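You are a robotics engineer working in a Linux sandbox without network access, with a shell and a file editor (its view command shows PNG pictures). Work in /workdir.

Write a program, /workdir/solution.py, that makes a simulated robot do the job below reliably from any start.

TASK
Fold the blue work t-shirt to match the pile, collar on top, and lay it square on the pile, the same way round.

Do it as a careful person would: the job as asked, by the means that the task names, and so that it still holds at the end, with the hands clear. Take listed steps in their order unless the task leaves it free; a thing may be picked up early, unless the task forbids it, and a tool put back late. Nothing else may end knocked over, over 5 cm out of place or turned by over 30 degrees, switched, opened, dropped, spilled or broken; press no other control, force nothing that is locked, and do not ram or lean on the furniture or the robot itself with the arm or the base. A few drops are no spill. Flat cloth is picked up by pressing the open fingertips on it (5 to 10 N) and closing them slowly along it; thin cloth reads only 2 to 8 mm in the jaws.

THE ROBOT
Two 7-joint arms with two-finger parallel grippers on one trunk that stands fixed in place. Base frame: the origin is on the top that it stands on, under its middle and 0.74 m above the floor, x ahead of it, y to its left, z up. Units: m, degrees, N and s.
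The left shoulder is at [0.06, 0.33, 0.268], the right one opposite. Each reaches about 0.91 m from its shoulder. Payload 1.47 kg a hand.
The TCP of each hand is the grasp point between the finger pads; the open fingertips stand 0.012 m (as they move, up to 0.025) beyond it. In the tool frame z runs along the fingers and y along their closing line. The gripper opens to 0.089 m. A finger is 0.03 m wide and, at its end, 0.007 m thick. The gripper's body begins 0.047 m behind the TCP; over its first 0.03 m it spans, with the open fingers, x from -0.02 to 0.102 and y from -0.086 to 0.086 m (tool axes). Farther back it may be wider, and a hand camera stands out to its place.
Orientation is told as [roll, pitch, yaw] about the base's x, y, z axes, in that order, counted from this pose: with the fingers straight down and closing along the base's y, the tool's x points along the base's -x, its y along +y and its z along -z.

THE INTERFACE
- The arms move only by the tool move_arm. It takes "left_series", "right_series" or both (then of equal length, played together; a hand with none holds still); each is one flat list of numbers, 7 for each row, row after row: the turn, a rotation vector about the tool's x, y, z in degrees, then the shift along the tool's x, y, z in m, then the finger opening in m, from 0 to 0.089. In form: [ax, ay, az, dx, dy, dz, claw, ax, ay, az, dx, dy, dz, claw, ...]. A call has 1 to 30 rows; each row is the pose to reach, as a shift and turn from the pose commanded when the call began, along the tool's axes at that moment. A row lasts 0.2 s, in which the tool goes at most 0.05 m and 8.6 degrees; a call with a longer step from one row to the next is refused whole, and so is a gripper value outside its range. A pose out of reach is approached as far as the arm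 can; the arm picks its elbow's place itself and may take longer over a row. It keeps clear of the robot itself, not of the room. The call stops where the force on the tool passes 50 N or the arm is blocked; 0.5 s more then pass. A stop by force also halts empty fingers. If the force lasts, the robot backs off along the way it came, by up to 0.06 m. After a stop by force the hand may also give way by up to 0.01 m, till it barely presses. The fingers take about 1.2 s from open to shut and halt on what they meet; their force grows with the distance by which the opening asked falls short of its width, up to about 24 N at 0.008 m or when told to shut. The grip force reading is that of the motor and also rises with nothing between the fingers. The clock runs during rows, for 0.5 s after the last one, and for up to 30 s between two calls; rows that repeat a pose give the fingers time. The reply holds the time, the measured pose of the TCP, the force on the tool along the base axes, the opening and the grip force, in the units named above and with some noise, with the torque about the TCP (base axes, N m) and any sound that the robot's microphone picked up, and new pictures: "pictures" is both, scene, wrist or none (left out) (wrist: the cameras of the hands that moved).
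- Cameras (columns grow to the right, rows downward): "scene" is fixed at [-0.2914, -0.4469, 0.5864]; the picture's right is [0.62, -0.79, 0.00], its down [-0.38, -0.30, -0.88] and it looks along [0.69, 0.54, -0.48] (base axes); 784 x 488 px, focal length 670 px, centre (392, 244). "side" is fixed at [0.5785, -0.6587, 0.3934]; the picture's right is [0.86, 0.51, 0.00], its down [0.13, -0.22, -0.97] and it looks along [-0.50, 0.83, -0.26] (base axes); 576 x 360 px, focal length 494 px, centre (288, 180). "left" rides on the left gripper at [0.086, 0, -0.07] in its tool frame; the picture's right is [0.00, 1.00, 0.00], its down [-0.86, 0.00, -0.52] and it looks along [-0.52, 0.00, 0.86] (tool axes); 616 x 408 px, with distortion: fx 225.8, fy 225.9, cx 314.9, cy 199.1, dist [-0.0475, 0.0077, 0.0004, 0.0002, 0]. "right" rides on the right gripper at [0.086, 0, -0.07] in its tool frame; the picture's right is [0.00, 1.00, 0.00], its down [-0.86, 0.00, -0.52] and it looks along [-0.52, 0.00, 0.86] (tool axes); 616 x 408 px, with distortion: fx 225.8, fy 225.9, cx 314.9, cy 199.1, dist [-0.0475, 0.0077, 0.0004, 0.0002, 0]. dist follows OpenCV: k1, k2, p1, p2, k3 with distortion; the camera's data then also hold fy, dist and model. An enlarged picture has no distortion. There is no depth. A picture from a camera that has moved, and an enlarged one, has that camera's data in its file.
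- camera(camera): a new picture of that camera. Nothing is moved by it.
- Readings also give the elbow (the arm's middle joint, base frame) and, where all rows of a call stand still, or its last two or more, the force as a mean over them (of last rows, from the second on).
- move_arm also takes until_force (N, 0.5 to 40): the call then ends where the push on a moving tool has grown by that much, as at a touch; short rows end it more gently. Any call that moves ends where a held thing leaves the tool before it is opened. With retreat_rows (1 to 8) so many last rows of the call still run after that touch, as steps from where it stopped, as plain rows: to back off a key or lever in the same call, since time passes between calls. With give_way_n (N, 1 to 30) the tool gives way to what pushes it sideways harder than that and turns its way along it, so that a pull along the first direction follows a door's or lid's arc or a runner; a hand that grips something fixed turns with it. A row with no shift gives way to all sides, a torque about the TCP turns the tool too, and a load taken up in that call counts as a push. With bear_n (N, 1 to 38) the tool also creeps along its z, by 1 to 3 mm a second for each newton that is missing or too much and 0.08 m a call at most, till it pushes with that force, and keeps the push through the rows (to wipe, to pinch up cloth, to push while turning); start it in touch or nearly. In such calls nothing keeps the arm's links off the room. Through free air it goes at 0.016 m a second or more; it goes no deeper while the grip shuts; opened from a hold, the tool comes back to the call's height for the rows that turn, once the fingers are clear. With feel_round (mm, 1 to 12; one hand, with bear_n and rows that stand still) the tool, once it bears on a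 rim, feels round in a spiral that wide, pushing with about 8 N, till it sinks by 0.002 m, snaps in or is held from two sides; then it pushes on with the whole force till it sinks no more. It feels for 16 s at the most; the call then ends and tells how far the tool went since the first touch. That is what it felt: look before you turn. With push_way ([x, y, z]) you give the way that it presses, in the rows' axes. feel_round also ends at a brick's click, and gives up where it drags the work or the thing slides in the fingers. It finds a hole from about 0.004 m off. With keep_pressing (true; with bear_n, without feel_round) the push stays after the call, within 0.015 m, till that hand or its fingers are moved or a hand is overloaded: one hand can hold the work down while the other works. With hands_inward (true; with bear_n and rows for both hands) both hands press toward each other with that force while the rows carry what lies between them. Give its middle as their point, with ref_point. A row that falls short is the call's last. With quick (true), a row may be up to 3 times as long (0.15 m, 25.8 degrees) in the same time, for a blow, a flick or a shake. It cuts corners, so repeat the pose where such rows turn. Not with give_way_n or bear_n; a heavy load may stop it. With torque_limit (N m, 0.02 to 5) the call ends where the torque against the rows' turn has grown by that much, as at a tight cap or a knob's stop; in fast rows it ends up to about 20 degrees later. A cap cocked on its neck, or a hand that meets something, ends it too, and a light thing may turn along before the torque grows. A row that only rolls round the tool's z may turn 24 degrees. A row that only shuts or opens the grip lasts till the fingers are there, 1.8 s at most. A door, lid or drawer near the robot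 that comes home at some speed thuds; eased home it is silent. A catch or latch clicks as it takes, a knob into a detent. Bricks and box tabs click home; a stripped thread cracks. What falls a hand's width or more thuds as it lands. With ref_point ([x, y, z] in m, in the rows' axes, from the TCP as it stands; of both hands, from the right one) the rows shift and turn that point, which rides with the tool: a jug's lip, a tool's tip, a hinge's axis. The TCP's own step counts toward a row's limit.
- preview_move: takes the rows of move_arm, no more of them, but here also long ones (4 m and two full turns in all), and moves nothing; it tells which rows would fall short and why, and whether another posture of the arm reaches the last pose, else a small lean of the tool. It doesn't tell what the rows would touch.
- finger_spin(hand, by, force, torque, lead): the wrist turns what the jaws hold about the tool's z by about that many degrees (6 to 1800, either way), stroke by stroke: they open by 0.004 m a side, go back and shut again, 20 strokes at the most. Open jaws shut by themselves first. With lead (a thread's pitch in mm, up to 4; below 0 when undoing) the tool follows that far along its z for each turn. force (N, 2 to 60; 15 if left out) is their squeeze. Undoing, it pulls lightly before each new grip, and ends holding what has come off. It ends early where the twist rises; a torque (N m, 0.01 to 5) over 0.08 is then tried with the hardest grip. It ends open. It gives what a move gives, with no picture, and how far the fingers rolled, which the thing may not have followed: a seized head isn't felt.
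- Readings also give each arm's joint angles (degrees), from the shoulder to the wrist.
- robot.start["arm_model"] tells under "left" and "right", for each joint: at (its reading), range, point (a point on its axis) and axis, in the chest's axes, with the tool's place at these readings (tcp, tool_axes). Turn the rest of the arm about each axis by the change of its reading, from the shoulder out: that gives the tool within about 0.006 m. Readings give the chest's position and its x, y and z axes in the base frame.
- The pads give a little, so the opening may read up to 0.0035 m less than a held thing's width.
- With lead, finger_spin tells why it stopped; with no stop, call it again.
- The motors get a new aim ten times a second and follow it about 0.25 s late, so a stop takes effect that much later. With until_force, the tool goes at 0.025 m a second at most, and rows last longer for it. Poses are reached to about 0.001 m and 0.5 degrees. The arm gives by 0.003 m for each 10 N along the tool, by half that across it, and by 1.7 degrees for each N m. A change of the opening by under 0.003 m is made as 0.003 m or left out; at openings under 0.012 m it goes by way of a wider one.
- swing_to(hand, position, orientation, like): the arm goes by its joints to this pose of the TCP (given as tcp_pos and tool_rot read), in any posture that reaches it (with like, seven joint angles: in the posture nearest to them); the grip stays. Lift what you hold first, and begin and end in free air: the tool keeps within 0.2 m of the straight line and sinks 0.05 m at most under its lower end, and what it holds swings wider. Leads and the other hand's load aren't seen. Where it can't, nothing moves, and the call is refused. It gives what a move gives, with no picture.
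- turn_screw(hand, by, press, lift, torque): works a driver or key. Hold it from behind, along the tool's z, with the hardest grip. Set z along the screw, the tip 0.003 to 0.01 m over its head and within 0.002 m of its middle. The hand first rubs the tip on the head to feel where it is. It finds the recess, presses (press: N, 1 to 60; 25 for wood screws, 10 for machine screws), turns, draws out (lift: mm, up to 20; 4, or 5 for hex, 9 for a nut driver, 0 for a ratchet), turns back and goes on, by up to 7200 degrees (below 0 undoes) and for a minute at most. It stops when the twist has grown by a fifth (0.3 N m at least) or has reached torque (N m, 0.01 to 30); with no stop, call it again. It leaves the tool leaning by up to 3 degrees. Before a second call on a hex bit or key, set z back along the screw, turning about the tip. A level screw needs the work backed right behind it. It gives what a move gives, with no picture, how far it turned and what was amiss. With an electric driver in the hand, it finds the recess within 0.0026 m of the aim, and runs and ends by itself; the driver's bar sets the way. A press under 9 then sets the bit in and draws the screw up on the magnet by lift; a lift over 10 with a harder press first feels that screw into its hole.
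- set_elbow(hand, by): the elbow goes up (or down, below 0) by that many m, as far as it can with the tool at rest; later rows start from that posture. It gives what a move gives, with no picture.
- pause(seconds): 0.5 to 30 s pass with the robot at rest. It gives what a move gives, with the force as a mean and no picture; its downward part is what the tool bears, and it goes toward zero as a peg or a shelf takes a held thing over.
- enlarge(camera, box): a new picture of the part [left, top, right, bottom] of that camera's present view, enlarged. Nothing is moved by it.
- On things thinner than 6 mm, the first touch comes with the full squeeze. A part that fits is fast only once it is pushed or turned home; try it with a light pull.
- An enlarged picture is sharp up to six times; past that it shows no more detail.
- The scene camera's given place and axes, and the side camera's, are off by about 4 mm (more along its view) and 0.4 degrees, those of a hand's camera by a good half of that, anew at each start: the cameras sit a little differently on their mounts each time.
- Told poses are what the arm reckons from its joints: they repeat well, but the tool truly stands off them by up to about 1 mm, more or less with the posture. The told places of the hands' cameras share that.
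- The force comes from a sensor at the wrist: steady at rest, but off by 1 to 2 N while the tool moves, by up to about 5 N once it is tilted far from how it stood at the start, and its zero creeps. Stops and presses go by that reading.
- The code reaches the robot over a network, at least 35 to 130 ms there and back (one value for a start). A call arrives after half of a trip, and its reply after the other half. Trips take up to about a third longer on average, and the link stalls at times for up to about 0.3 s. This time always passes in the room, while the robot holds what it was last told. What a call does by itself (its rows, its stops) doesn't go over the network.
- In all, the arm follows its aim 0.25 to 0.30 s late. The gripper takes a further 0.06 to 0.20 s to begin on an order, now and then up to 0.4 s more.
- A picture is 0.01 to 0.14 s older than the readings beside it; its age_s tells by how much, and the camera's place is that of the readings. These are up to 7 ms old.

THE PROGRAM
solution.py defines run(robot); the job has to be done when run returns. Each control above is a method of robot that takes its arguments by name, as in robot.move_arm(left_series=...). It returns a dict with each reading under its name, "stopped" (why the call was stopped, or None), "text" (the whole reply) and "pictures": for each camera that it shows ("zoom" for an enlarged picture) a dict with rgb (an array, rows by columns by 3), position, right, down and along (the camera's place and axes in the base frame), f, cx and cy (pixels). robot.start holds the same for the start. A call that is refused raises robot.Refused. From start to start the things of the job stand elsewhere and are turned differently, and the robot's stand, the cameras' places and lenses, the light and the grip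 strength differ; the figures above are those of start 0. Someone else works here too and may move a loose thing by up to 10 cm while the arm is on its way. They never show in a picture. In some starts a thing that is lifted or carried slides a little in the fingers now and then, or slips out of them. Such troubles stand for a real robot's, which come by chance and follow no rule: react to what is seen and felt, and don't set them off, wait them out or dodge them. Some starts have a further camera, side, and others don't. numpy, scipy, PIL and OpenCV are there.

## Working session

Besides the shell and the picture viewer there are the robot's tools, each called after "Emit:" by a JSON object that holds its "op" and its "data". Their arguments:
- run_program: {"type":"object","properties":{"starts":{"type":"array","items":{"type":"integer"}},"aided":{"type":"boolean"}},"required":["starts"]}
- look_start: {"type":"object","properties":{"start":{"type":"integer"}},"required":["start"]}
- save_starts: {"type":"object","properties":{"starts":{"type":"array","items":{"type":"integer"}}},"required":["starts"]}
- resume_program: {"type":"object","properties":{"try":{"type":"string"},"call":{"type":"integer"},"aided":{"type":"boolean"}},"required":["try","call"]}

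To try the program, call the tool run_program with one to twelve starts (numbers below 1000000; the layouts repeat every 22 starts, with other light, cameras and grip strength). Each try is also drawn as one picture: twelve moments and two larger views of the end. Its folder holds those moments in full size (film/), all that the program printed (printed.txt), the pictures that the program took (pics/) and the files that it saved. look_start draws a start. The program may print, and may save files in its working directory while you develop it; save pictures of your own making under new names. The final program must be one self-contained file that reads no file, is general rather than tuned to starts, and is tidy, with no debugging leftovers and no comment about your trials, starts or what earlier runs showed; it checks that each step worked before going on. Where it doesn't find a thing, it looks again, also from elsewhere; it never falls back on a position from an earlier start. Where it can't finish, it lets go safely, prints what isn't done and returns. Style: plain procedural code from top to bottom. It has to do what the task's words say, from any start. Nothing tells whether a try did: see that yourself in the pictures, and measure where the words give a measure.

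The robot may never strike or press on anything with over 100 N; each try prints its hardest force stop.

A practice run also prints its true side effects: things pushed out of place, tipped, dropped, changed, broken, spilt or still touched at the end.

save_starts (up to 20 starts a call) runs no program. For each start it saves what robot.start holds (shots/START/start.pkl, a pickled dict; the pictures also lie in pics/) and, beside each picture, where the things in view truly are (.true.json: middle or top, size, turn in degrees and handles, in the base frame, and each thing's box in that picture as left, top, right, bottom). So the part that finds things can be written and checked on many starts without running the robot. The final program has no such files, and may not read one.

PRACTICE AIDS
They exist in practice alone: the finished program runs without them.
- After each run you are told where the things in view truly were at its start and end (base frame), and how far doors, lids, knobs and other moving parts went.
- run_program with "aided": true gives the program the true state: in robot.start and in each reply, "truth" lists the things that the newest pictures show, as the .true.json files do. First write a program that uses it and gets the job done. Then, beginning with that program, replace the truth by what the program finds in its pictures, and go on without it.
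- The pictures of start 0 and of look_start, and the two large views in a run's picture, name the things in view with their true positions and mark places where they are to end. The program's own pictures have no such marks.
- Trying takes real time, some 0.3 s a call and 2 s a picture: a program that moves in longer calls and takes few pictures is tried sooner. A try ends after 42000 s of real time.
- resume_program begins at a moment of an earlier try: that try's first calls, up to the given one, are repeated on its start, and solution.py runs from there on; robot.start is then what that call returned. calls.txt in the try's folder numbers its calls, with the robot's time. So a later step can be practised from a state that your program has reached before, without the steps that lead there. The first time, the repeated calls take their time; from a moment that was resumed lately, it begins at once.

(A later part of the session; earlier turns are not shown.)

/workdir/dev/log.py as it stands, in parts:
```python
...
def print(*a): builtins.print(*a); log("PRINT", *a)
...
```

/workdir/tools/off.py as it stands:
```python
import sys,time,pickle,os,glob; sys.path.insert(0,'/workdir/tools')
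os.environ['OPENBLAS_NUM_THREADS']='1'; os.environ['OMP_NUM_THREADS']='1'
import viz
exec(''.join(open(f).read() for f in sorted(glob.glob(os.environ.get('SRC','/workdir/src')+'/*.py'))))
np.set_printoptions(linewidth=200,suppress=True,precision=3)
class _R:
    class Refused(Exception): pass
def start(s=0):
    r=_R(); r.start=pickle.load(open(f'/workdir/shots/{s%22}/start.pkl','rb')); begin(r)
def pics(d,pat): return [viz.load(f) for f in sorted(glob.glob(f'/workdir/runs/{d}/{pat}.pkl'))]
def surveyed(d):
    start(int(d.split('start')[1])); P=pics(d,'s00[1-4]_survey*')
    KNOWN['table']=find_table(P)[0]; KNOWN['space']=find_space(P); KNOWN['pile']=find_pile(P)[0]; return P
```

View /workdir/view/a.jpg

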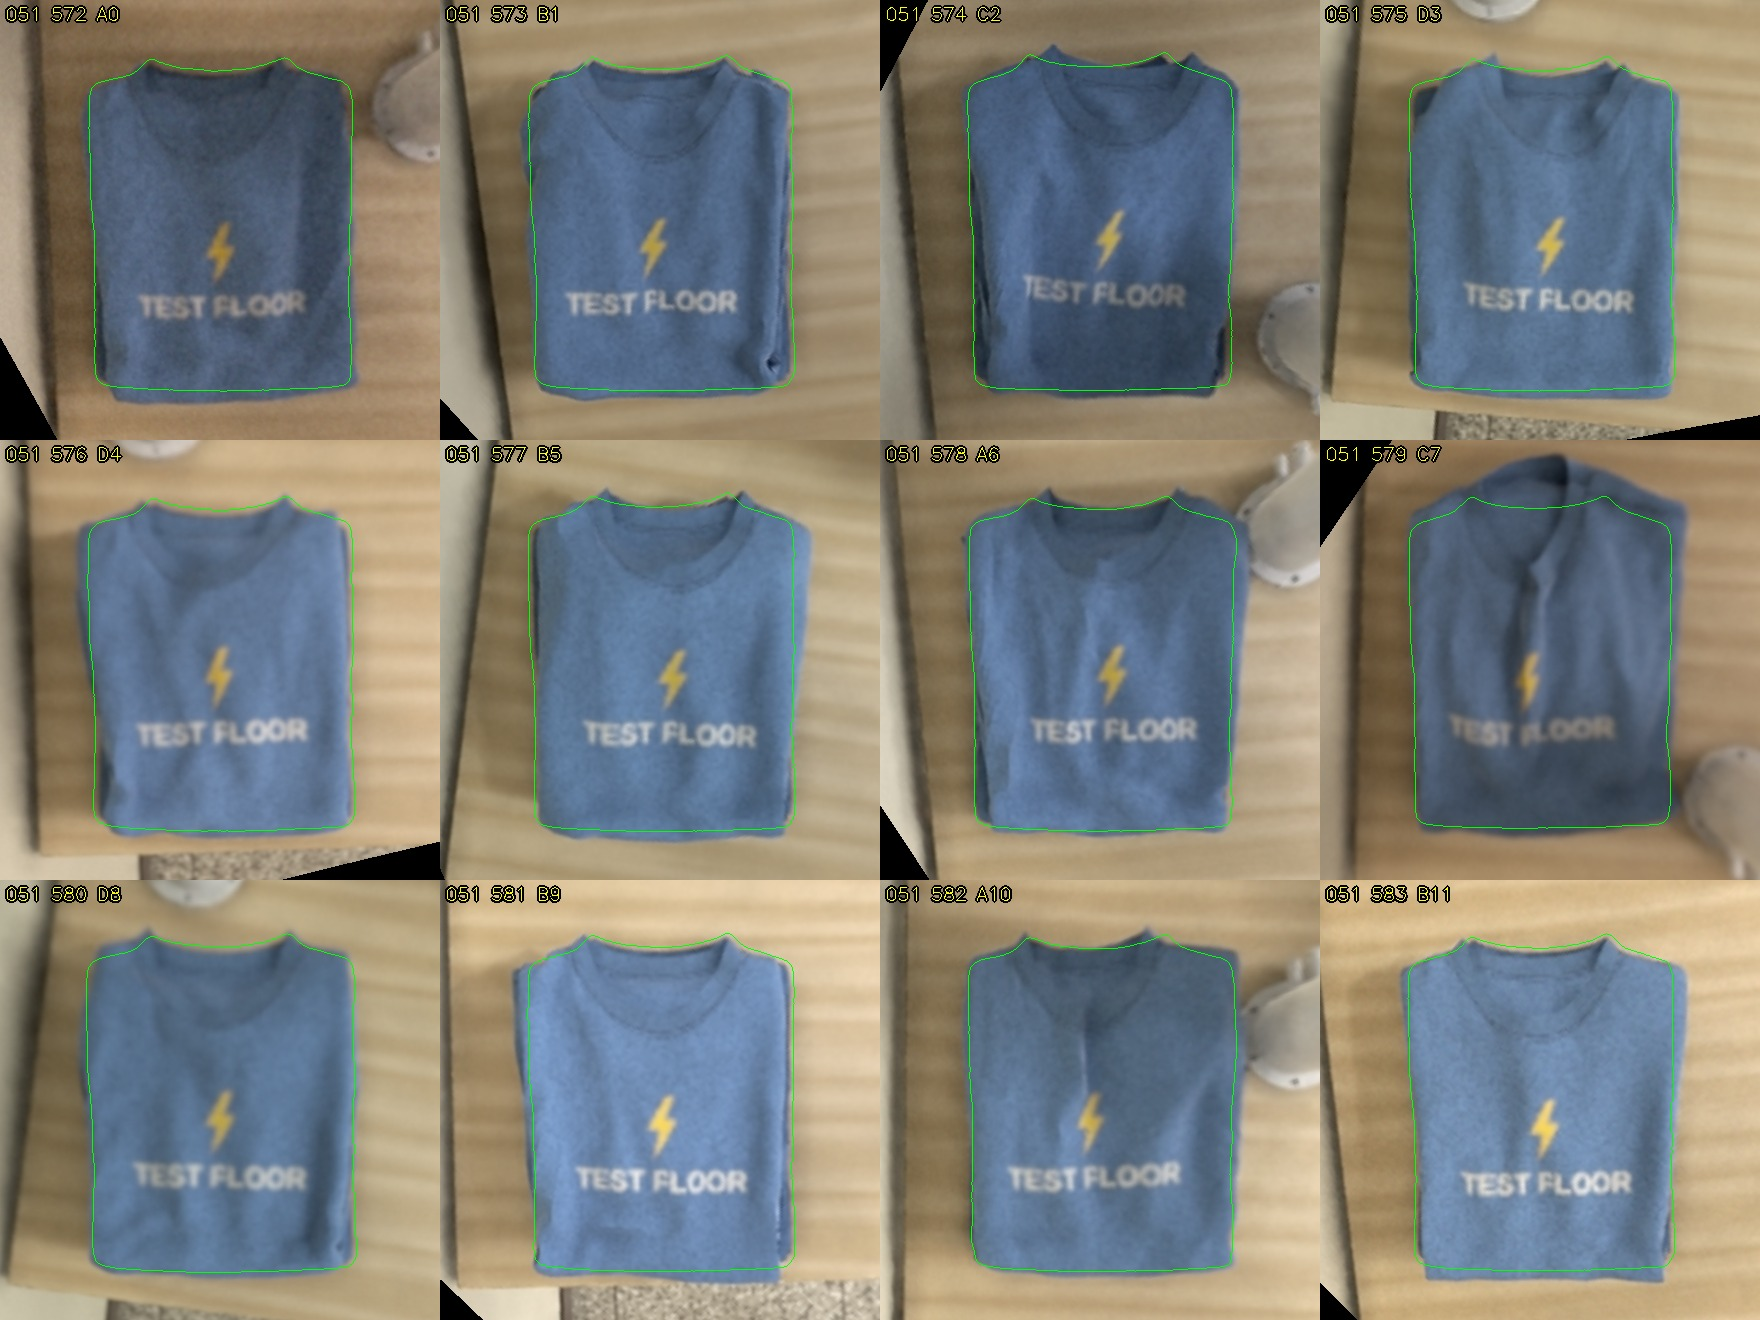

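```bash
cd /workdir && cp view/a.jpg view/a051.jpg
ls runs/051_start579 runs/051_start579/film runs/051_start579/kept; cat tools/strips2.py; tail -40 runs/051_start579/calls.txt | cut -c1-200
```

```text
runs/051_start579:
calls.txt
film
film.png
kept
pics
printed.txt
solution.py

runs/051_start579/film:
00_0s.png
01_17s.png
02_57s.png
03_73s.png
04_87s.png
05_117s.png
06_137s.png
07_188s.png
08_218s.png
09_246s.png
10_318s.png
11_343s.png

runs/051_start579/kept:
000_left.json
000_left.png
000_right.json
000_right.png
000_scene.json
000_scene.png
000_side.json
000_side.png
004_left.json
004_left.png
005_right.json
005_right.png
008_left.json
008_left.png
009_right.json
009_right.png
015_left.json
015_left.png
020_left.json
020_left.png
021_right.json
021_right.png
028_left.json
028_left.png
029_right.json
029_right.png
046_left.json
046_left.png
047_right.json
047_right.png
053_left.json
053_left.png
054_right.json
054_right.png
072_left.json
072_left.png
073_right.json
073_right.png
079_left.json
079_left.png
080_right.json
080_right.png
097_left.json
097_left.png
102_left.json
102_left.png
103_right.json
103_right.png
109_left.json
109_left.png
110_right.json
110_right.png
127_left.json
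127_left.png
# strips before P4 from pics/ of final-build runs
exec(open('/workdir/tools/off.py').read())
import json
def load(f):
    p={k:np.array(v) if isinstance(v,list) else v for k,v in json.load(open(f[:-3]+'json')).items()}; p['rgb']=cv2.imread(f)[...,::-1].copy(); return p
res=.0014; L=np.stack(np.meshgrid(np.arange(.3,-.5,-res),np.arange(.2,-.2,-res),indexing='ij'),-1); ims=[]
for d in sorted(sum([glob.glob('runs/'+a) for a in sys.argv[1].split(',')],[])):
    s=int(d.split('start')[1]); start(s)
    P=[load(f) for f in sorted(glob.glob(d+'/kept/*t.png')) if '/000_' not in f]
    KNOWN['table']=find_table(P[:4])[0]; KNOWN['pile']=find_pile(P[:4])[0]
    Q=P[-5:-3]; cloth=find_shirt(Q,.008); lt=find_print(Q,depth_in(cloth)>.02,.012)
    w=[[to_frame(lt,edge_along(cloth,from_frame(lt,(a,0)),lt[2]+t))[1] for t in (90,-90)] for a in (-.38,-.25,-.108,0,.1,.18)]
    print(s,s%22,' '.join('%4.0f %4.0f |'%(1000*a,1000*b) for a,b in w))
    p=min(Q,key=lambda p:np.linalg.norm(p['position'][:2]-from_frame(lt,(.1,0))))
    im=np.uint8(255*(np.nan_to_num(np.stack([seen_at(p,p['rgb'][...,c]*1.,from_frame(lt,L),.01) for c in range(3)],-1))/255)**.75).copy()
    ims.append(viz.label(im,str(s)))
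viz.tile(ims,6,'view/a.jpg')
64 197.1 s move_arm
65 205.9 s move_arm
66 207.6 s move_arm
67 211.7 s move_arm
68 215.5 s move_arm
69 218.4 s move_arm
70 222.1 s move_arm
71 224.4 s move_arm
72 225.7 s move_arm
73 230.2 s move_arm
74 233.3 s swing_to
75 236.0 s swing_to
76 240.3 s move_arm
77 240.4 s camera
78 245.7 s move_arm
79 247.1 s swing_to
80 248.8 s swing_to
81 248.9 s camera
82 249.0 s camera
83 282.0 s swing_to
84 286.3 s swing_to
85 290.8 s move_arm
86 290.9 s preview_move
87 291.0 s camera
88 291.1 s camera
89 293.2 s move_arm
90 298.9 s move_arm
91 300.7 s move_arm
92 306.1 s move_arm
93 309.9 s move_arm
94 313.3 s move_arm
95 317.6 s move_arm
96 319.1 s move_arm
97 320.4 s move_arm
98 328.2 s move_arm
99 330.4 s swing_to
100 333.9 s swing_to
101 338.2 s move_arm
102 338.3 s camera
103 343.1 s move_arm
```

View /workdir/runs/051_start579/film.png

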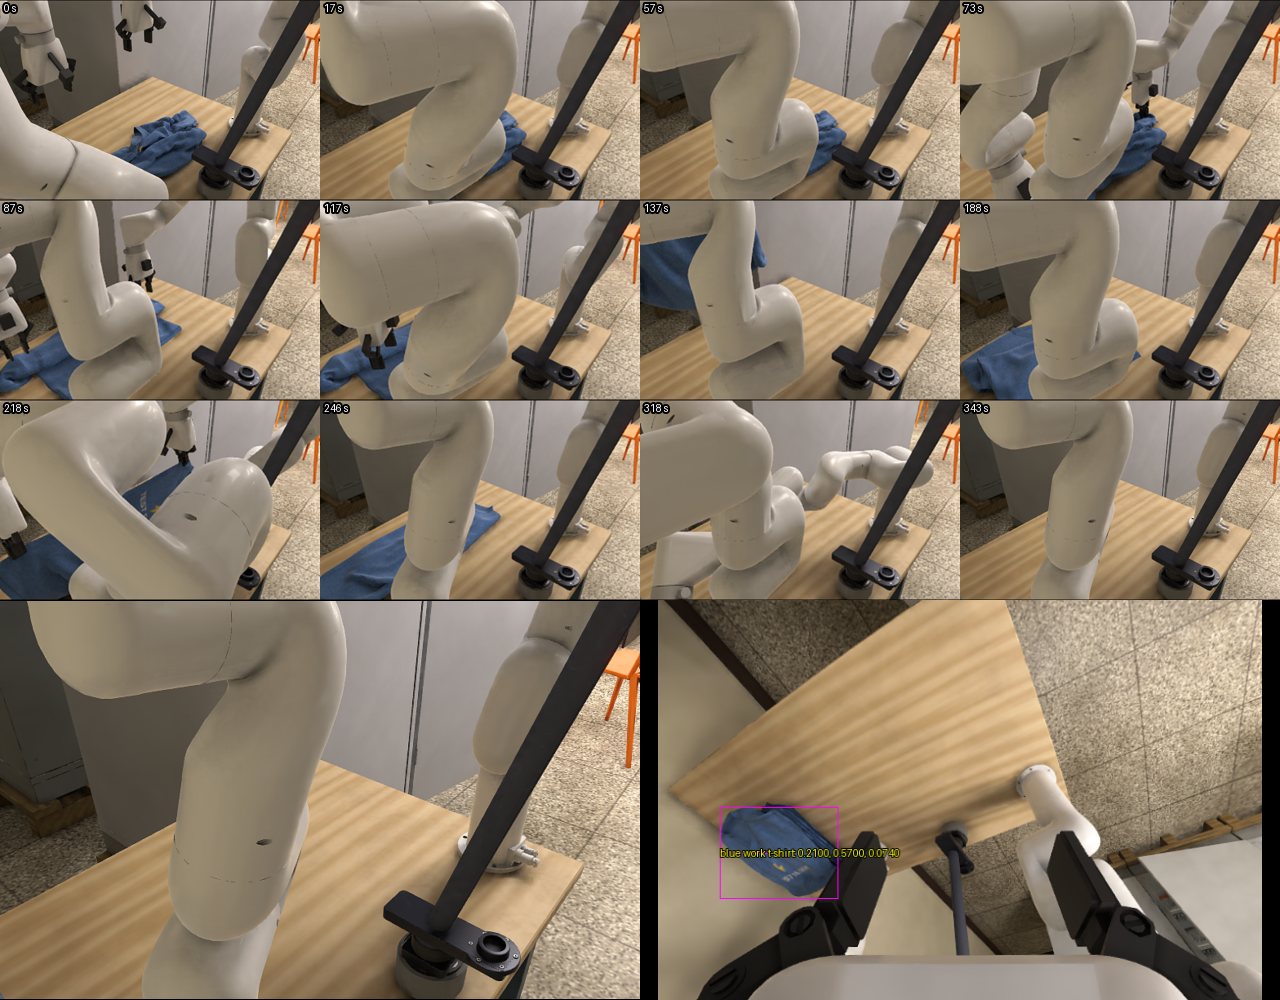

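```bash
cd /workdir && python3 tools/strips2.py '051_start579,051_start582,051_start574,049_start557,050_start567,051_start573'
```

```text
557 7  125  -80 |  126 -125 |  126 -125 |  127 -124 |  132 -123 |  129 -116 |
567 17  123 -116 |  136 -121 |  133 -118 |  133 -116 |  136 -113 |  131 -112 |
573 1  123 -127 |  126 -122 |  117 -122 |  114 -120 |  106 -120 |   99 -124 |
574 2  101 -142 |  102 -133 |  109 -126 |  112 -125 |  114 -123 |  113 -124 |
579 7  101  -94 |  113 -108 |  116 -143 |  119 -142 |  129 -132 |  126 -125 |
582 10  115 -142 |  119 -146 |  116 -141 |  118 -137 |  118 -134 |  117 -128 |
```

View /workdir/view/a.jpg

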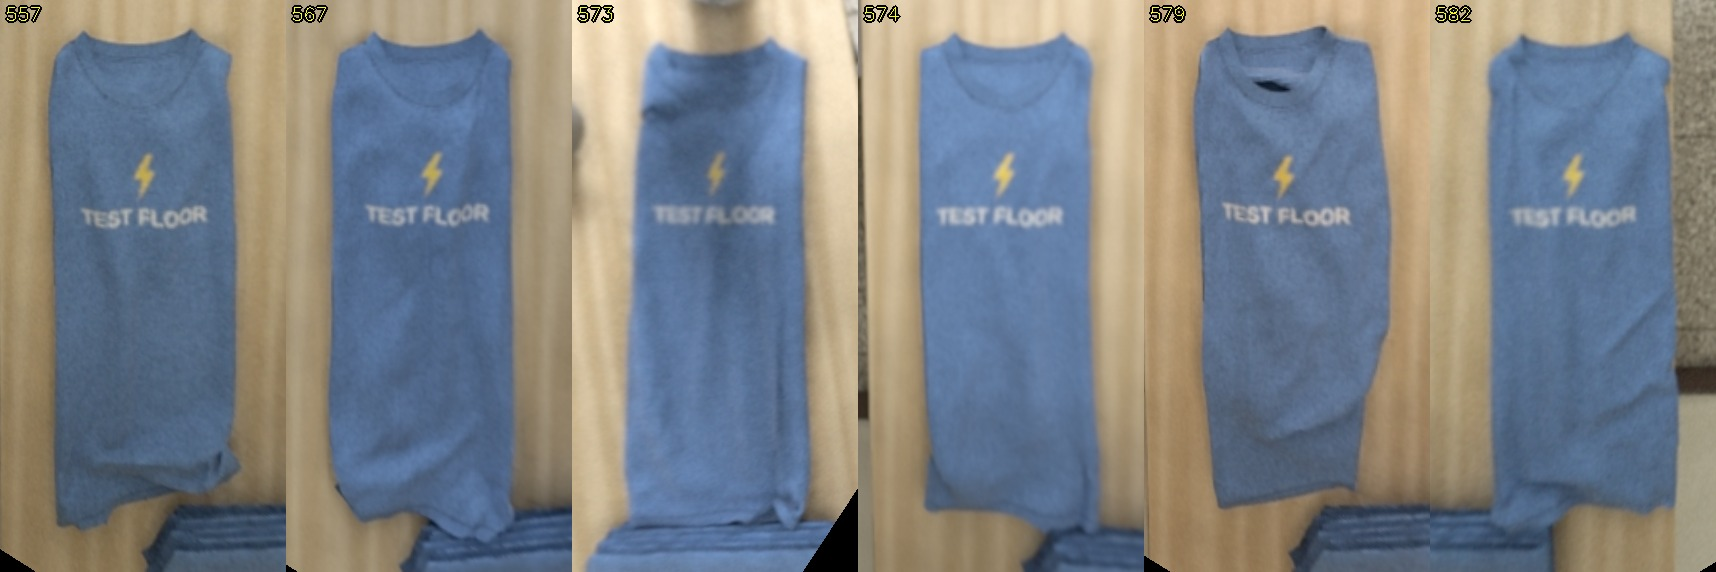

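```bash
cd /workdir && ls runs/051_start582/kept | tail -3; ls runs/051_start582/film; python3 - <<'EOF'
import cv2,glob,numpy as np
f=sorted(glob.glob('runs/051_start582/kept/*t.png'))[-1]
a=cv2.imread(f); print(f,a.shape)
b=cv2.imread('runs/051_start582/film.png')[600:]
a=cv2.resize(a,None,fx=1280/a.shape[1],fy=1280/a.shape[1],interpolation=cv2.INTER_CUBIC)
cv2.imwrite('view/b.jpg',np.vstack([a[:,:b.shape[1]],b]))
EOF
```

```text
110_right.png
127_right.json
127_right.png
00_0s.png
01_17s.png
02_57s.png
03_73s.png
04_88s.png
05_119s.png
06_134s.png
07_187s.png
08_211s.png
09_238s.png
10_303s.png
11_334s.png
runs/051_start582/kept/127_right.png (408, 616, 3)
```

View /workdir/view/b.jpg

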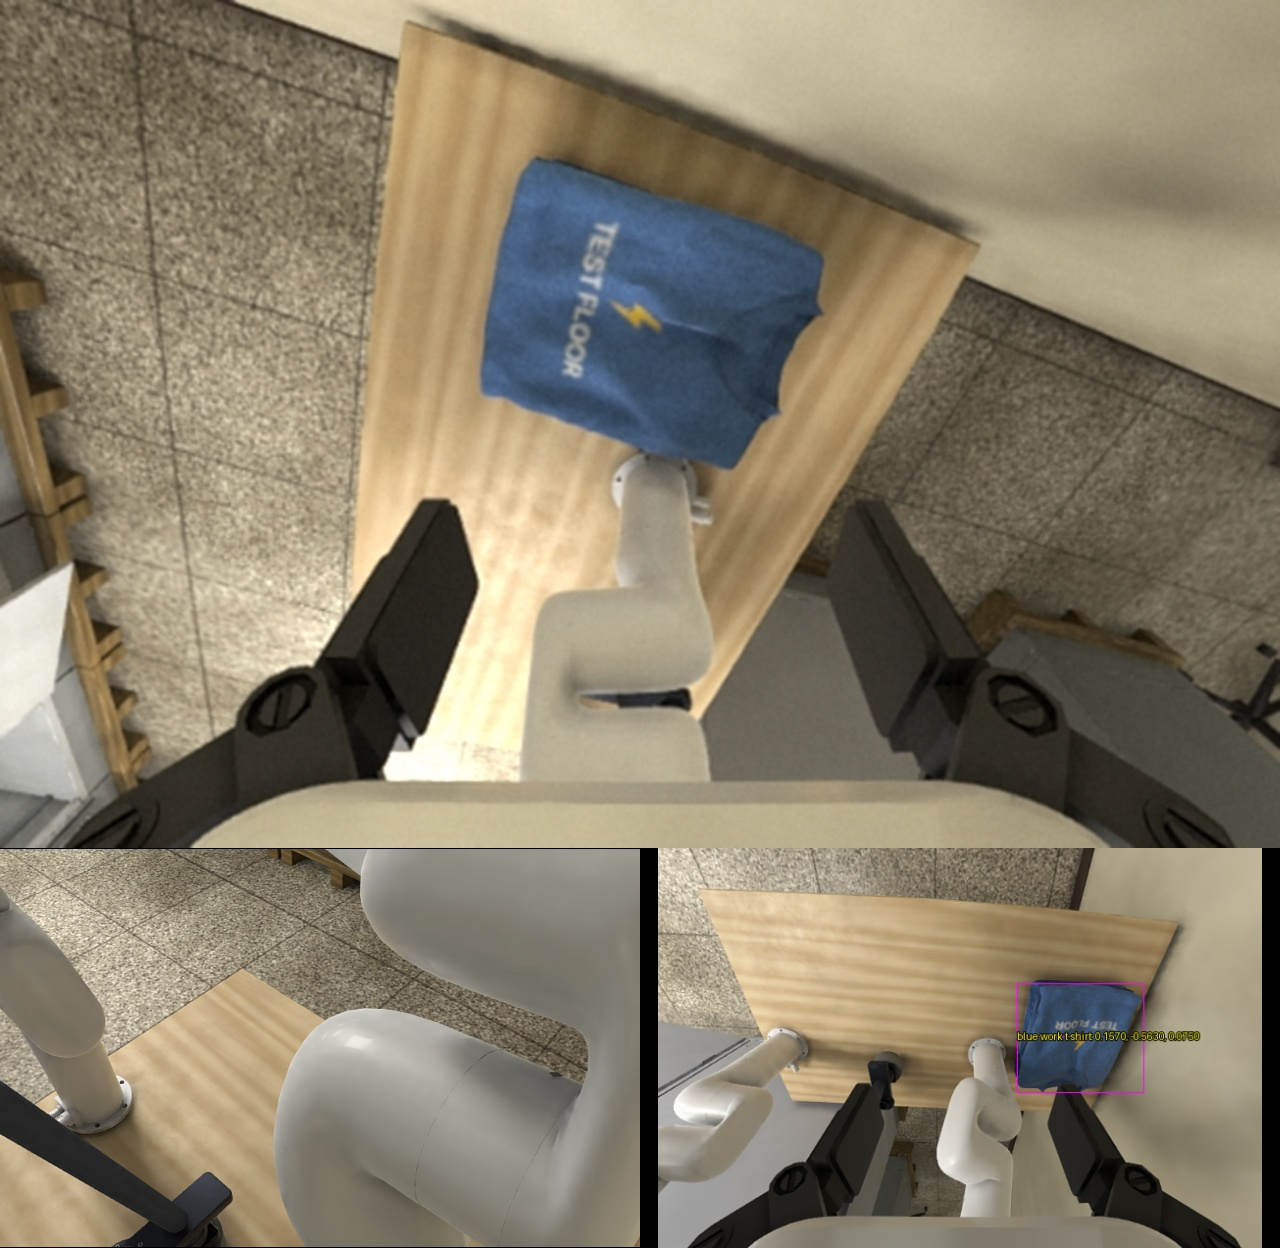

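```bash
cd /workdir && cmp solution.py runs/051_start583/solution.py && echo "solution.py is the file of try 051" && ls runs | tail -3
```

```text
solution.py is the file of try 051
051_start581
051_start582
051_start583
```

Emit:
{"op": "run_program", "data": {"starts": [584,585,586,587,588,589,590,591,592,593]}}

```text
start 584: the program ran to its end; ended at 331 s after 103 calls; force stops 0; side effects: none; picture: runs/052_start584/film.png
truly, at the start (base frame, m): blue work t-shirt middle [0.26, 0.023, 0.019], its own corners (two of the hem, then the upper outer ends) [[0.441, -0.123, 0.002], [0.079, 0.161, 0.002], [-0.006, 0.16, 0.012], [0.504, -0.163, 0.016]], the middle of its top edge [0.177, -0.057, 0.005], 30% lying open; folded work t-shirt middle [0.559, -0.438, 0.049], turned 128.0 degrees; folded work t-shirt middle [0.544, -0.436, 0.029], turned 129.0 degrees; folded work t-shirt middle [0.543, -0.443, 0.009], turned 126.0 degrees
truly, at the end (base frame, m): blue work t-shirt middle [0.573, -0.424, 0.072], its own corners (two of the hem, then the upper outer ends) [[0.49, -0.575, 0.065], [0.414, -0.47, 0.067], [0.498, -0.478, 0.064], [0.476, -0.43, 0.077]], the middle of its top edge [0.431, -0.532, 0.061], 27% lying open

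start 585: the program ran to its end; ended at 344 s after 98 calls; force stops 0; side effects: none; picture: runs/052_start585/film.png
truly, at the start (base frame, m): blue work t-shirt middle [0.313, 0.324, 0.018], its own corners (two of the hem, then the upper outer ends) [[0.339, 0.09, 0.002], [0.289, 0.549, 0.002], [0.209, 0.615, 0.016], [0.354, 0.012, 0.017]], the middle of its top edge [0.225, 0.324, 0.028], 31% lying open; folded work t-shirt middle [0.366, -0.266, 0.049], turned 85.0 degrees; folded work t-shirt middle [0.356, -0.255, 0.029], turned 86.0 degrees; folded work t-shirt middle [0.351, -0.257, 0.009], turned 83.0 degrees
truly, at the end (base frame, m): blue work t-shirt middle [0.379, -0.265, 0.073], its own corners (two of the hem, then the upper outer ends) [[0.229, -0.311, 0.069], [0.262, -0.191, 0.065], [0.292, -0.255, 0.068], [0.305, -0.222, 0.077]], the middle of its top edge [0.196, -0.248, 0.061], 29% lying open

start 586: the program ran to its end; ended at 321 s after 98 calls; force stops 0; side effects: none; picture: runs/052_start586/film.png
truly, at the start (base frame, m): blue work t-shirt middle [0.303, 0.267, 0.019], its own corners (two of the hem, then the upper outer ends) [[0.358, 0.037, 0.002], [0.239, 0.482, 0.002], [0.175, 0.544, 0.02], [0.387, -0.026, 0.011]], the middle of its top edge [0.208, 0.256, 0.018], 29% lying open; folded work t-shirt middle [0.367, -0.236, 0.049], turned 88.0 degrees; folded work t-shirt middle [0.356, -0.23, 0.029], turned 89.0 degrees; folded work t-shirt middle [0.351, -0.233, 0.009], turned 87.0 degrees
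truly, at the end (base frame, m): blue work t-shirt middle [0.373, -0.239, 0.075], its own corners (two of the hem, then the upper outer ends) [[0.24, -0.337, 0.065], [0.257, -0.183, 0.064], [0.284, -0.211, 0.066], [0.286, -0.194, 0.087]], the middle of its top edge [0.191, -0.232, 0.061], 28% lying open

start 587: the program ran to its end; ended at 318 s after 103 calls; force stops 0; side effects: none; picture: runs/052_start587/film.png
truly, at the start (base frame, m): blue work t-shirt middle [0.209, 0.049, 0.02], its own corners (two of the hem, then the upper outer ends) [[0.403, -0.088, 0.002], [0.021, 0.173, 0.002], [-0.078, 0.17, 0.024], [0.463, -0.129, 0.013]], the middle of its top edge [0.186, 0.021, 0.041], 29% lying open; folded work t-shirt middle [0.558, -0.352, 0.049], turned 140.0 degrees; folded work t-shirt middle [0.553, -0.36, 0.029], turned 141.0 degrees; folded work t-shirt middle [0.551, -0.366, 0.009], turned 138.0 degrees
truly, at the end (base frame, m): blue work t-shirt middle [0.567, -0.336, 0.072], its own corners (two of the hem, then the upper outer ends) [[0.555, -0.515, 0.068], [0.434, -0.422, 0.067], [0.514, -0.408, 0.064], [0.501, -0.382, 0.078]], the middle of its top edge [0.437, -0.464, 0.061], 28% lying open

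start 588: the program ran to its end; ended at 334 s after 103 calls; force stops 0; side effects: none; picture: runs/052_start588/film.png
truly, at the start (base frame, m): blue work t-shirt middle [0.152, -0.049, 0.02], its own corners (two of the hem, then the upper outer ends) [[0.238, -0.27, 0.002], [0.073, 0.162, 0.002], [-0.023, 0.212, 0.017], [0.254, -0.346, 0.016]], the middle of its top edge [0.134, -0.036, 0.041], 28% lying open; folded work t-shirt middle [0.528, -0.394, 0.049], turned 124.0 degrees; folded work t-shirt middle [0.514, -0.39, 0.029], turned 125.0 degrees; folded work t-shirt middle [0.516, -0.4, 0.009], turned 123.0 degrees
truly, at the end (base frame, m): blue work t-shirt middle [0.545, -0.382, 0.072], its own corners (two of the hem, then the upper outer ends) [[0.473, -0.547, 0.066], [0.403, -0.437, 0.063], [0.466, -0.403, 0.069], [0.451, -0.388, 0.084]], the middle of its top edge [0.395, -0.473, 0.061], 28% lying open

start 589: the program ran to its end; ended at 326 s after 103 calls; force stops 0; side effects: none; picture: runs/052_start589/film.png
truly, at the start (base frame, m): blue work t-shirt middle [0.206, 0.053, 0.02], its own corners (two of the hem, then the upper outer ends) [[0.295, 0.269, 0.002], [0.121, -0.157, 0.001], [0.153, -0.241, 0.017], [0.324, 0.34, 0.012]], the middle of its top edge [0.229, 0.014, 0.047], 29% lying open
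truly, at the end (base frame, m): blue work t-shirt middle [0.236, 0.563, 0.073], its own corners (two of the hem, then the upper outer ends) [[0.384, 0.656, 0.067], [0.401, 0.452, 0.073], [0.333, 0.551, 0.071], [0.309, 0.54, 0.064]], the middle of its top edge [0.409, 0.594, 0.061], 27% lying open

start 590: the program ran to its end; ended at 334 s after 103 calls; force stops 0; side effects: none; picture: runs/052_start590/film.png
truly, at the start (base frame, m): blue work t-shirt middle [0.189, 0.012, 0.02], its own corners (two of the hem, then the upper outer ends) [[0.353, -0.155, 0.002], [0.022, 0.168, 0.002], [-0.076, 0.173, 0.013], [0.418, -0.188, 0.017]], the middle of its top edge [0.171, 0.004, 0.042], 28% lying open
truly, at the end (base frame, m): blue work t-shirt middle [0.59, -0.431, 0.074], its own corners (two of the hem, then the upper outer ends) [[0.531, -0.592, 0.063], [0.45, -0.501, 0.07], [0.529, -0.485, 0.068], [0.499, -0.416, 0.076]], the middle of its top edge [0.452, -0.532, 0.06], 26% lying open

start 591: the program ran to its end; ended at 365 s after 108 calls; force stops 0; side effects: none; picture: runs/052_start591/film.png
truly, at the start (base frame, m): blue work t-shirt middle [0.299, 0.019, 0.019], its own corners (two of the hem, then the upper outer ends) [[0.481, -0.129, 0.002], [0.118, 0.157, 0.002], [0.023, 0.153, 0.015], [0.543, -0.165, 0.017]], the middle of its top edge [0.226, -0.053, 0.008], 30% lying open; folded work t-shirt middle [0.563, -0.408, 0.049], turned 139.0 degrees; folded work t-shirt middle [0.557, -0.415, 0.029], turned 140.0 degrees
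truly, at the end (base frame, m): blue work t-shirt middle [0.573, -0.392, 0.075], its own corners (two of the hem, then the upper outer ends) [[0.522, -0.551, 0.063], [0.422, -0.463, 0.064], [0.485, -0.442, 0.072], [0.479, -0.399, 0.086]], the middle of its top edge [0.471, -0.544, 0.061], 26% lying open

start 592: the program ran to its end; ended at 320 s after 98 calls; force stops 0; side effects: none; picture: runs/052_start592/film.png
truly, at the start (base frame, m): blue work t-shirt middle [0.349, 0.254, 0.019], its own corners (two of the hem, then the upper outer ends) [[0.436, 0.036, 0.002], [0.262, 0.463, 0.002], [0.183, 0.512, 0.012], [0.463, -0.03, 0.015]], the middle of its top edge [0.255, 0.235, 0.01], 30% lying open; folded work t-shirt middle [0.355, -0.235, 0.049], turned 99.0 degrees; folded work t-shirt middle [0.346, -0.234, 0.029], turned 100.0 degrees; folded work t-shirt middle [0.341, -0.244, 0.009], turned 98.0 degrees
truly, at the end (base frame, m): blue work t-shirt middle [0.373, -0.23, 0.073], its own corners (two of the hem, then the upper outer ends) [[0.235, -0.37, 0.065], [0.236, -0.224, 0.074], [0.281, -0.21, 0.073], [0.292, -0.182, 0.089]], the middle of its top edge [0.201, -0.253, 0.061], 27% lying open

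start 593: the program ran to its end; ended at 337 s after 103 calls; force stops 0; side effects: none; picture: runs/052_start593/film.png
truly, at the start (base frame, m): blue work t-shirt middle [0.296, 0.019, 0.019], its own corners (two of the hem, then the upper outer ends) [[0.477, -0.129, 0.002], [0.116, 0.16, 0.002], [0.027, 0.151, 0.016], [0.534, -0.164, 0.017]], the middle of its top edge [0.222, -0.03, 0.035], 29% lying open; folded work t-shirt middle [0.54, -0.445, 0.049], turned 123.0 degrees; folded work t-shirt middle [0.527, -0.443, 0.029], turned 124.0 degrees; folded work t-shirt middle [0.528, -0.452, 0.009], turned 121.0 degrees
truly, at the end (base frame, m): blue work t-shirt middle [0.555, -0.439, 0.073], its own corners (two of the hem, then the upper outer ends) [[0.475, -0.601, 0.063], [0.389, -0.465, 0.066], [0.513, -0.521, 0.082], [0.489, -0.501, 0.064]], the middle of its top edge [0.401, -0.524, 0.061], 27% lying open
```

```bash
cd /workdir && python3 tools/final.py '052*' && (python3 tools/table.py '052*' & python3 tools/ends.py '052*' > /tmp/ends.txt; wait; cat /tmp/ends.txt); wc -c runs/052*/printed.txt runs/051*/printed.txt | awk '$1>0'; grep -c preview runs/052_start591/calls.txt runs/052_start590/calls.txt; cmp solution.py runs/052_start593/solution.py && echo same
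```

```text
B12 052/584  sh  134 -155 mid  135 -147 back  133 -137 len  172 -191 | pile sh  139 -139 mid  137 -140 back  133 -140 len  175 -179 | over 17
D13 052/585  sh  146 -141 mid  143 -140 back  135 -137 len  187 -180 | pile sh  138 -138 mid  136 -139 back  132 -140 len  171 -178 | over 18
D14 052/586  sh  151 -138 mid  139 -136 back  136 -138 len  192 -175 | pile sh  139 -139 mid  137 -140 back  133 -141 len  172 -179 | over 25
b15 052/587  sh  133 -154 mid  137 -150 back  134 -142 len  184 -189 | pile sh  138 -139 mid  137 -140 back  132 -141 len  175 -179 | over 17
b16 052/588  sh  147 -143 mid  143 -142 back  136 -136 len  174 -190 | pile sh  139 -139 mid  137 -139 back  133 -140 len  174 -180 | over 15
C17 052/589  sh  136 -157 mid  134 -154 back  130 -143 len  180 -184 | pile sh  139 -140 mid  138 -140 back  132 -141 len  177 -179 | over 18
B18 052/590  sh  133 -139 mid  132 -137 back  129 -136 len  172 -183 | pile sh  138 -138 mid  136 -139 back  132 -140 len  172 -178 | over 9
B19 052/591  sh  135 -135 mid  132 -135 back  126 -136 len  177 -189 | pile sh  137 -139 mid  136 -139 back  132 -142 len  172 -179 | over 14
D20 052/592  sh  147 -138 mid  148 -139 back  129 -137 len  169 -184 | pile sh  138 -138 mid  136 -139 back  132 -141 len  171 -179 | over 14
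B21 052/593  sh  134 -147 mid  133 -142 back  134 -136 len  177 -185 | pile sh  138 -139 mid  136 -139 back  132 -140 len  174 -179 | over 12
b15 052/587 strip 236 top 243 off   0 | sh 286 mid 286 ctr -10 len 184 ridge  50
B12 052/584 strip 244 top 243 off  -1 | sh 289 mid 282 ctr -10 len 172 ridge  57
B18 052/590 strip 245 top 242 off   4 | sh 272 mid 269 ctr  -3 len 172 ridge  19
B19 052/591 strip 248 top 246 off  -4 | sh 270 mid 267 ctr  -0 len 177 ridge  99
b16 052/588 strip 250 top 257 off   3 | sh 291 mid 285 ctr   2 len 174 ridge  42
B21 052/593 strip 251 top 234 off  -0 | sh 281 mid 275 ctr  -7 len 177 ridge  33
C17 052/589 strip 246 top 235 off -14 | sh 293 mid 288 ctr -10 len 180 ridge  59
D14 052/586 strip 248 top 237 off   0 | sh 289 mid 275 ctr   6 len 192 ridge  38
D20 052/592 strip 250 top 246 off  -5 | sh 285 mid 288 ctr   5 len 169 ridge  41
D13 052/585 strip 251 top 240 off  -6 | sh 288 mid 283 ctr   3 len 187 ridge  48
B12 584   12   -4   -2   -9   -9  -16  -11   -6 
D13 585   17    8   17    4   -2   -1    5    0 
D14 586   26   13   21    3    4    3   12   -4 
b15 587   13    4   17   -8   -6  -14   -1  -14 
b16 588    0   -5    1   -7   -6  -15   -4  -15 
C17 589    3   -2    3   -6   -5    0    0   16 
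B18 590    8   -5    0   -4   -5   -5   -5  -16 
B19 591    6    2    5  -11   -9   -5   -9   22 
D20 592    5   -7    0   -4   -5   -3   -1   13 
B21 593   14   -4    4   -3   -6   -8    1   -6 
mean [10.4 -0.1  6.6 -4.7 -5.1 -6.4 -1.2 -1. ]
sd [ 7.2  6.3  7.9  4.8  3.7  6.2  6.3 12.9]
123 runs/051_start579/printed.txt
123 total
runs/052_start591/calls.txt:5
runs/052_start590/calls.txt:4
same
```

View /workdir/view/a.jpg

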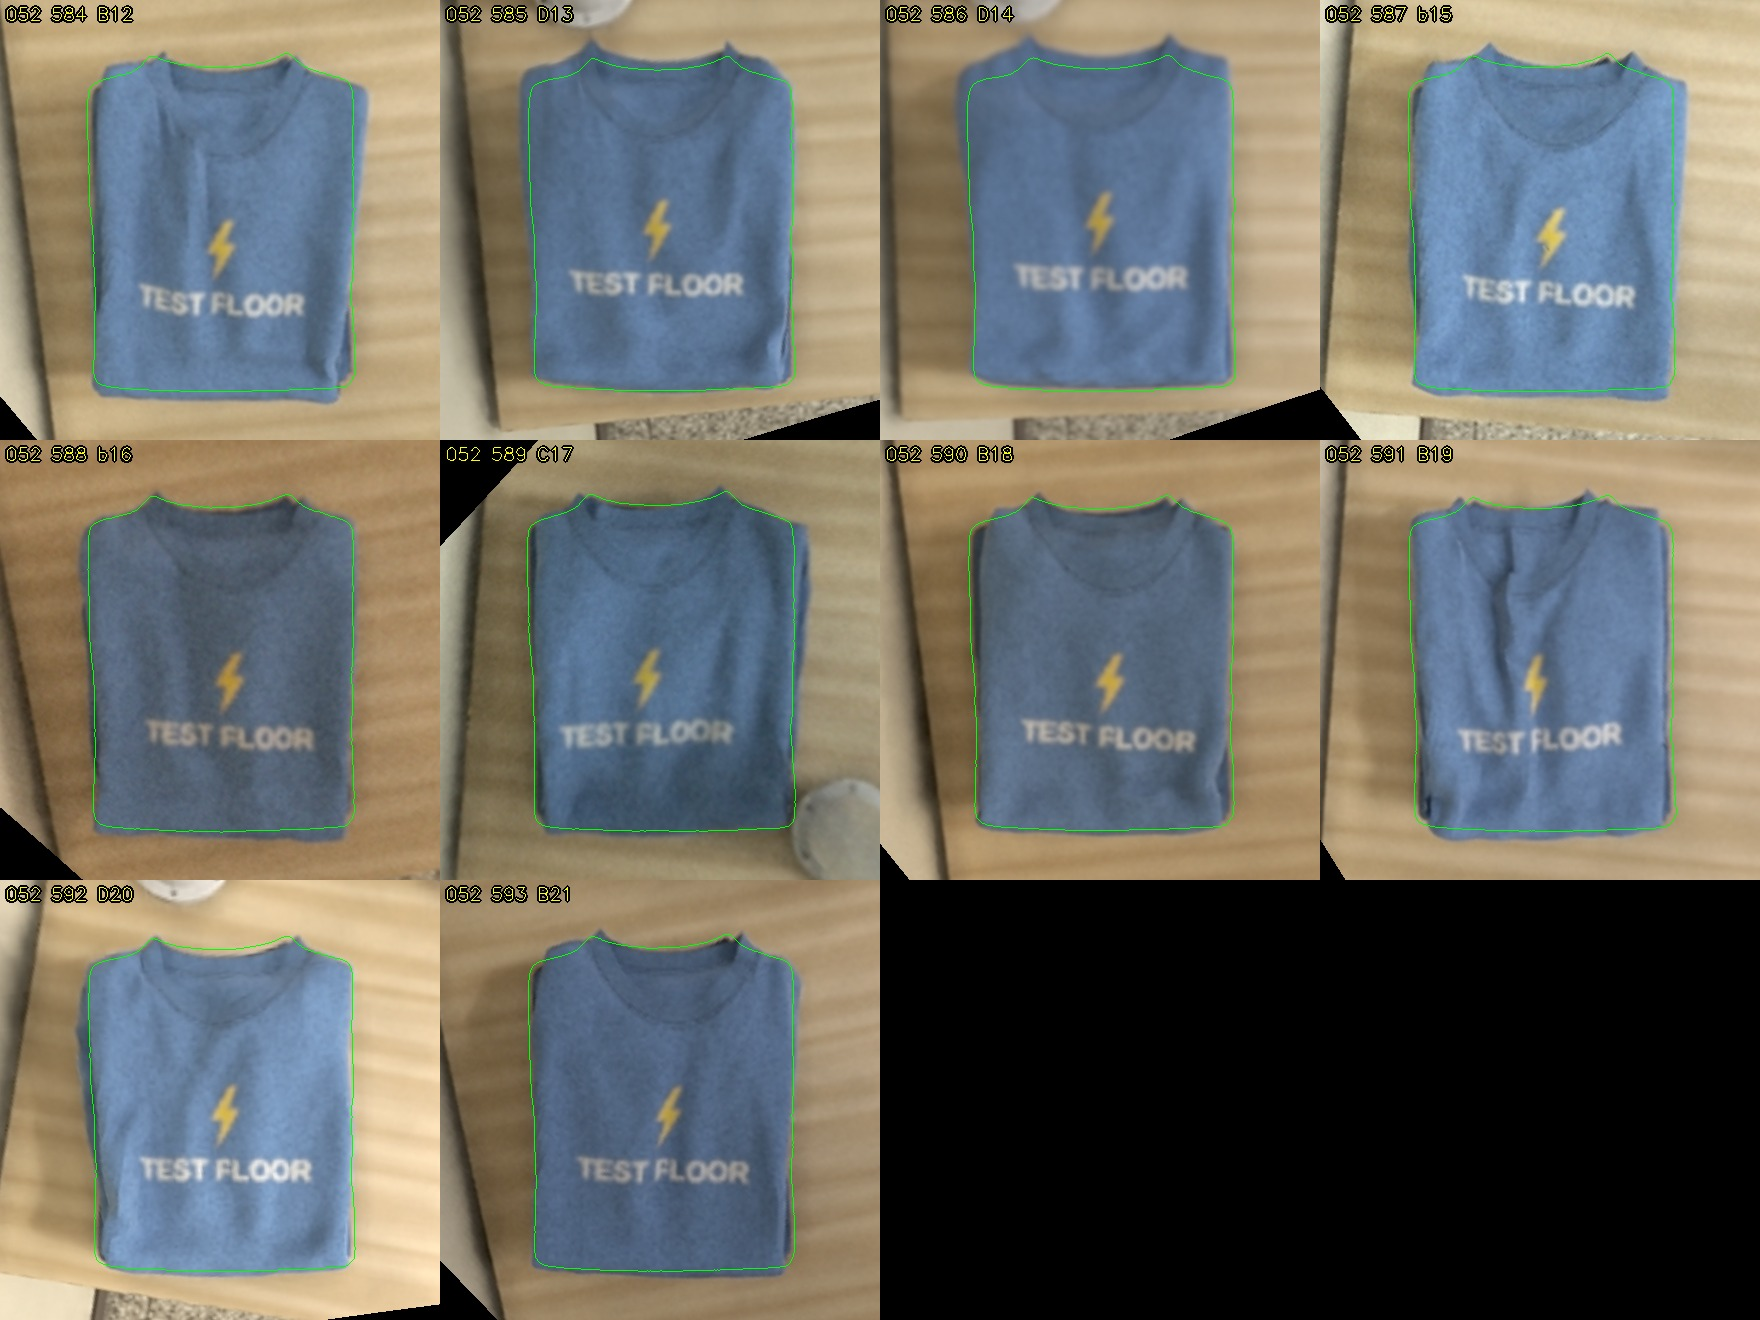

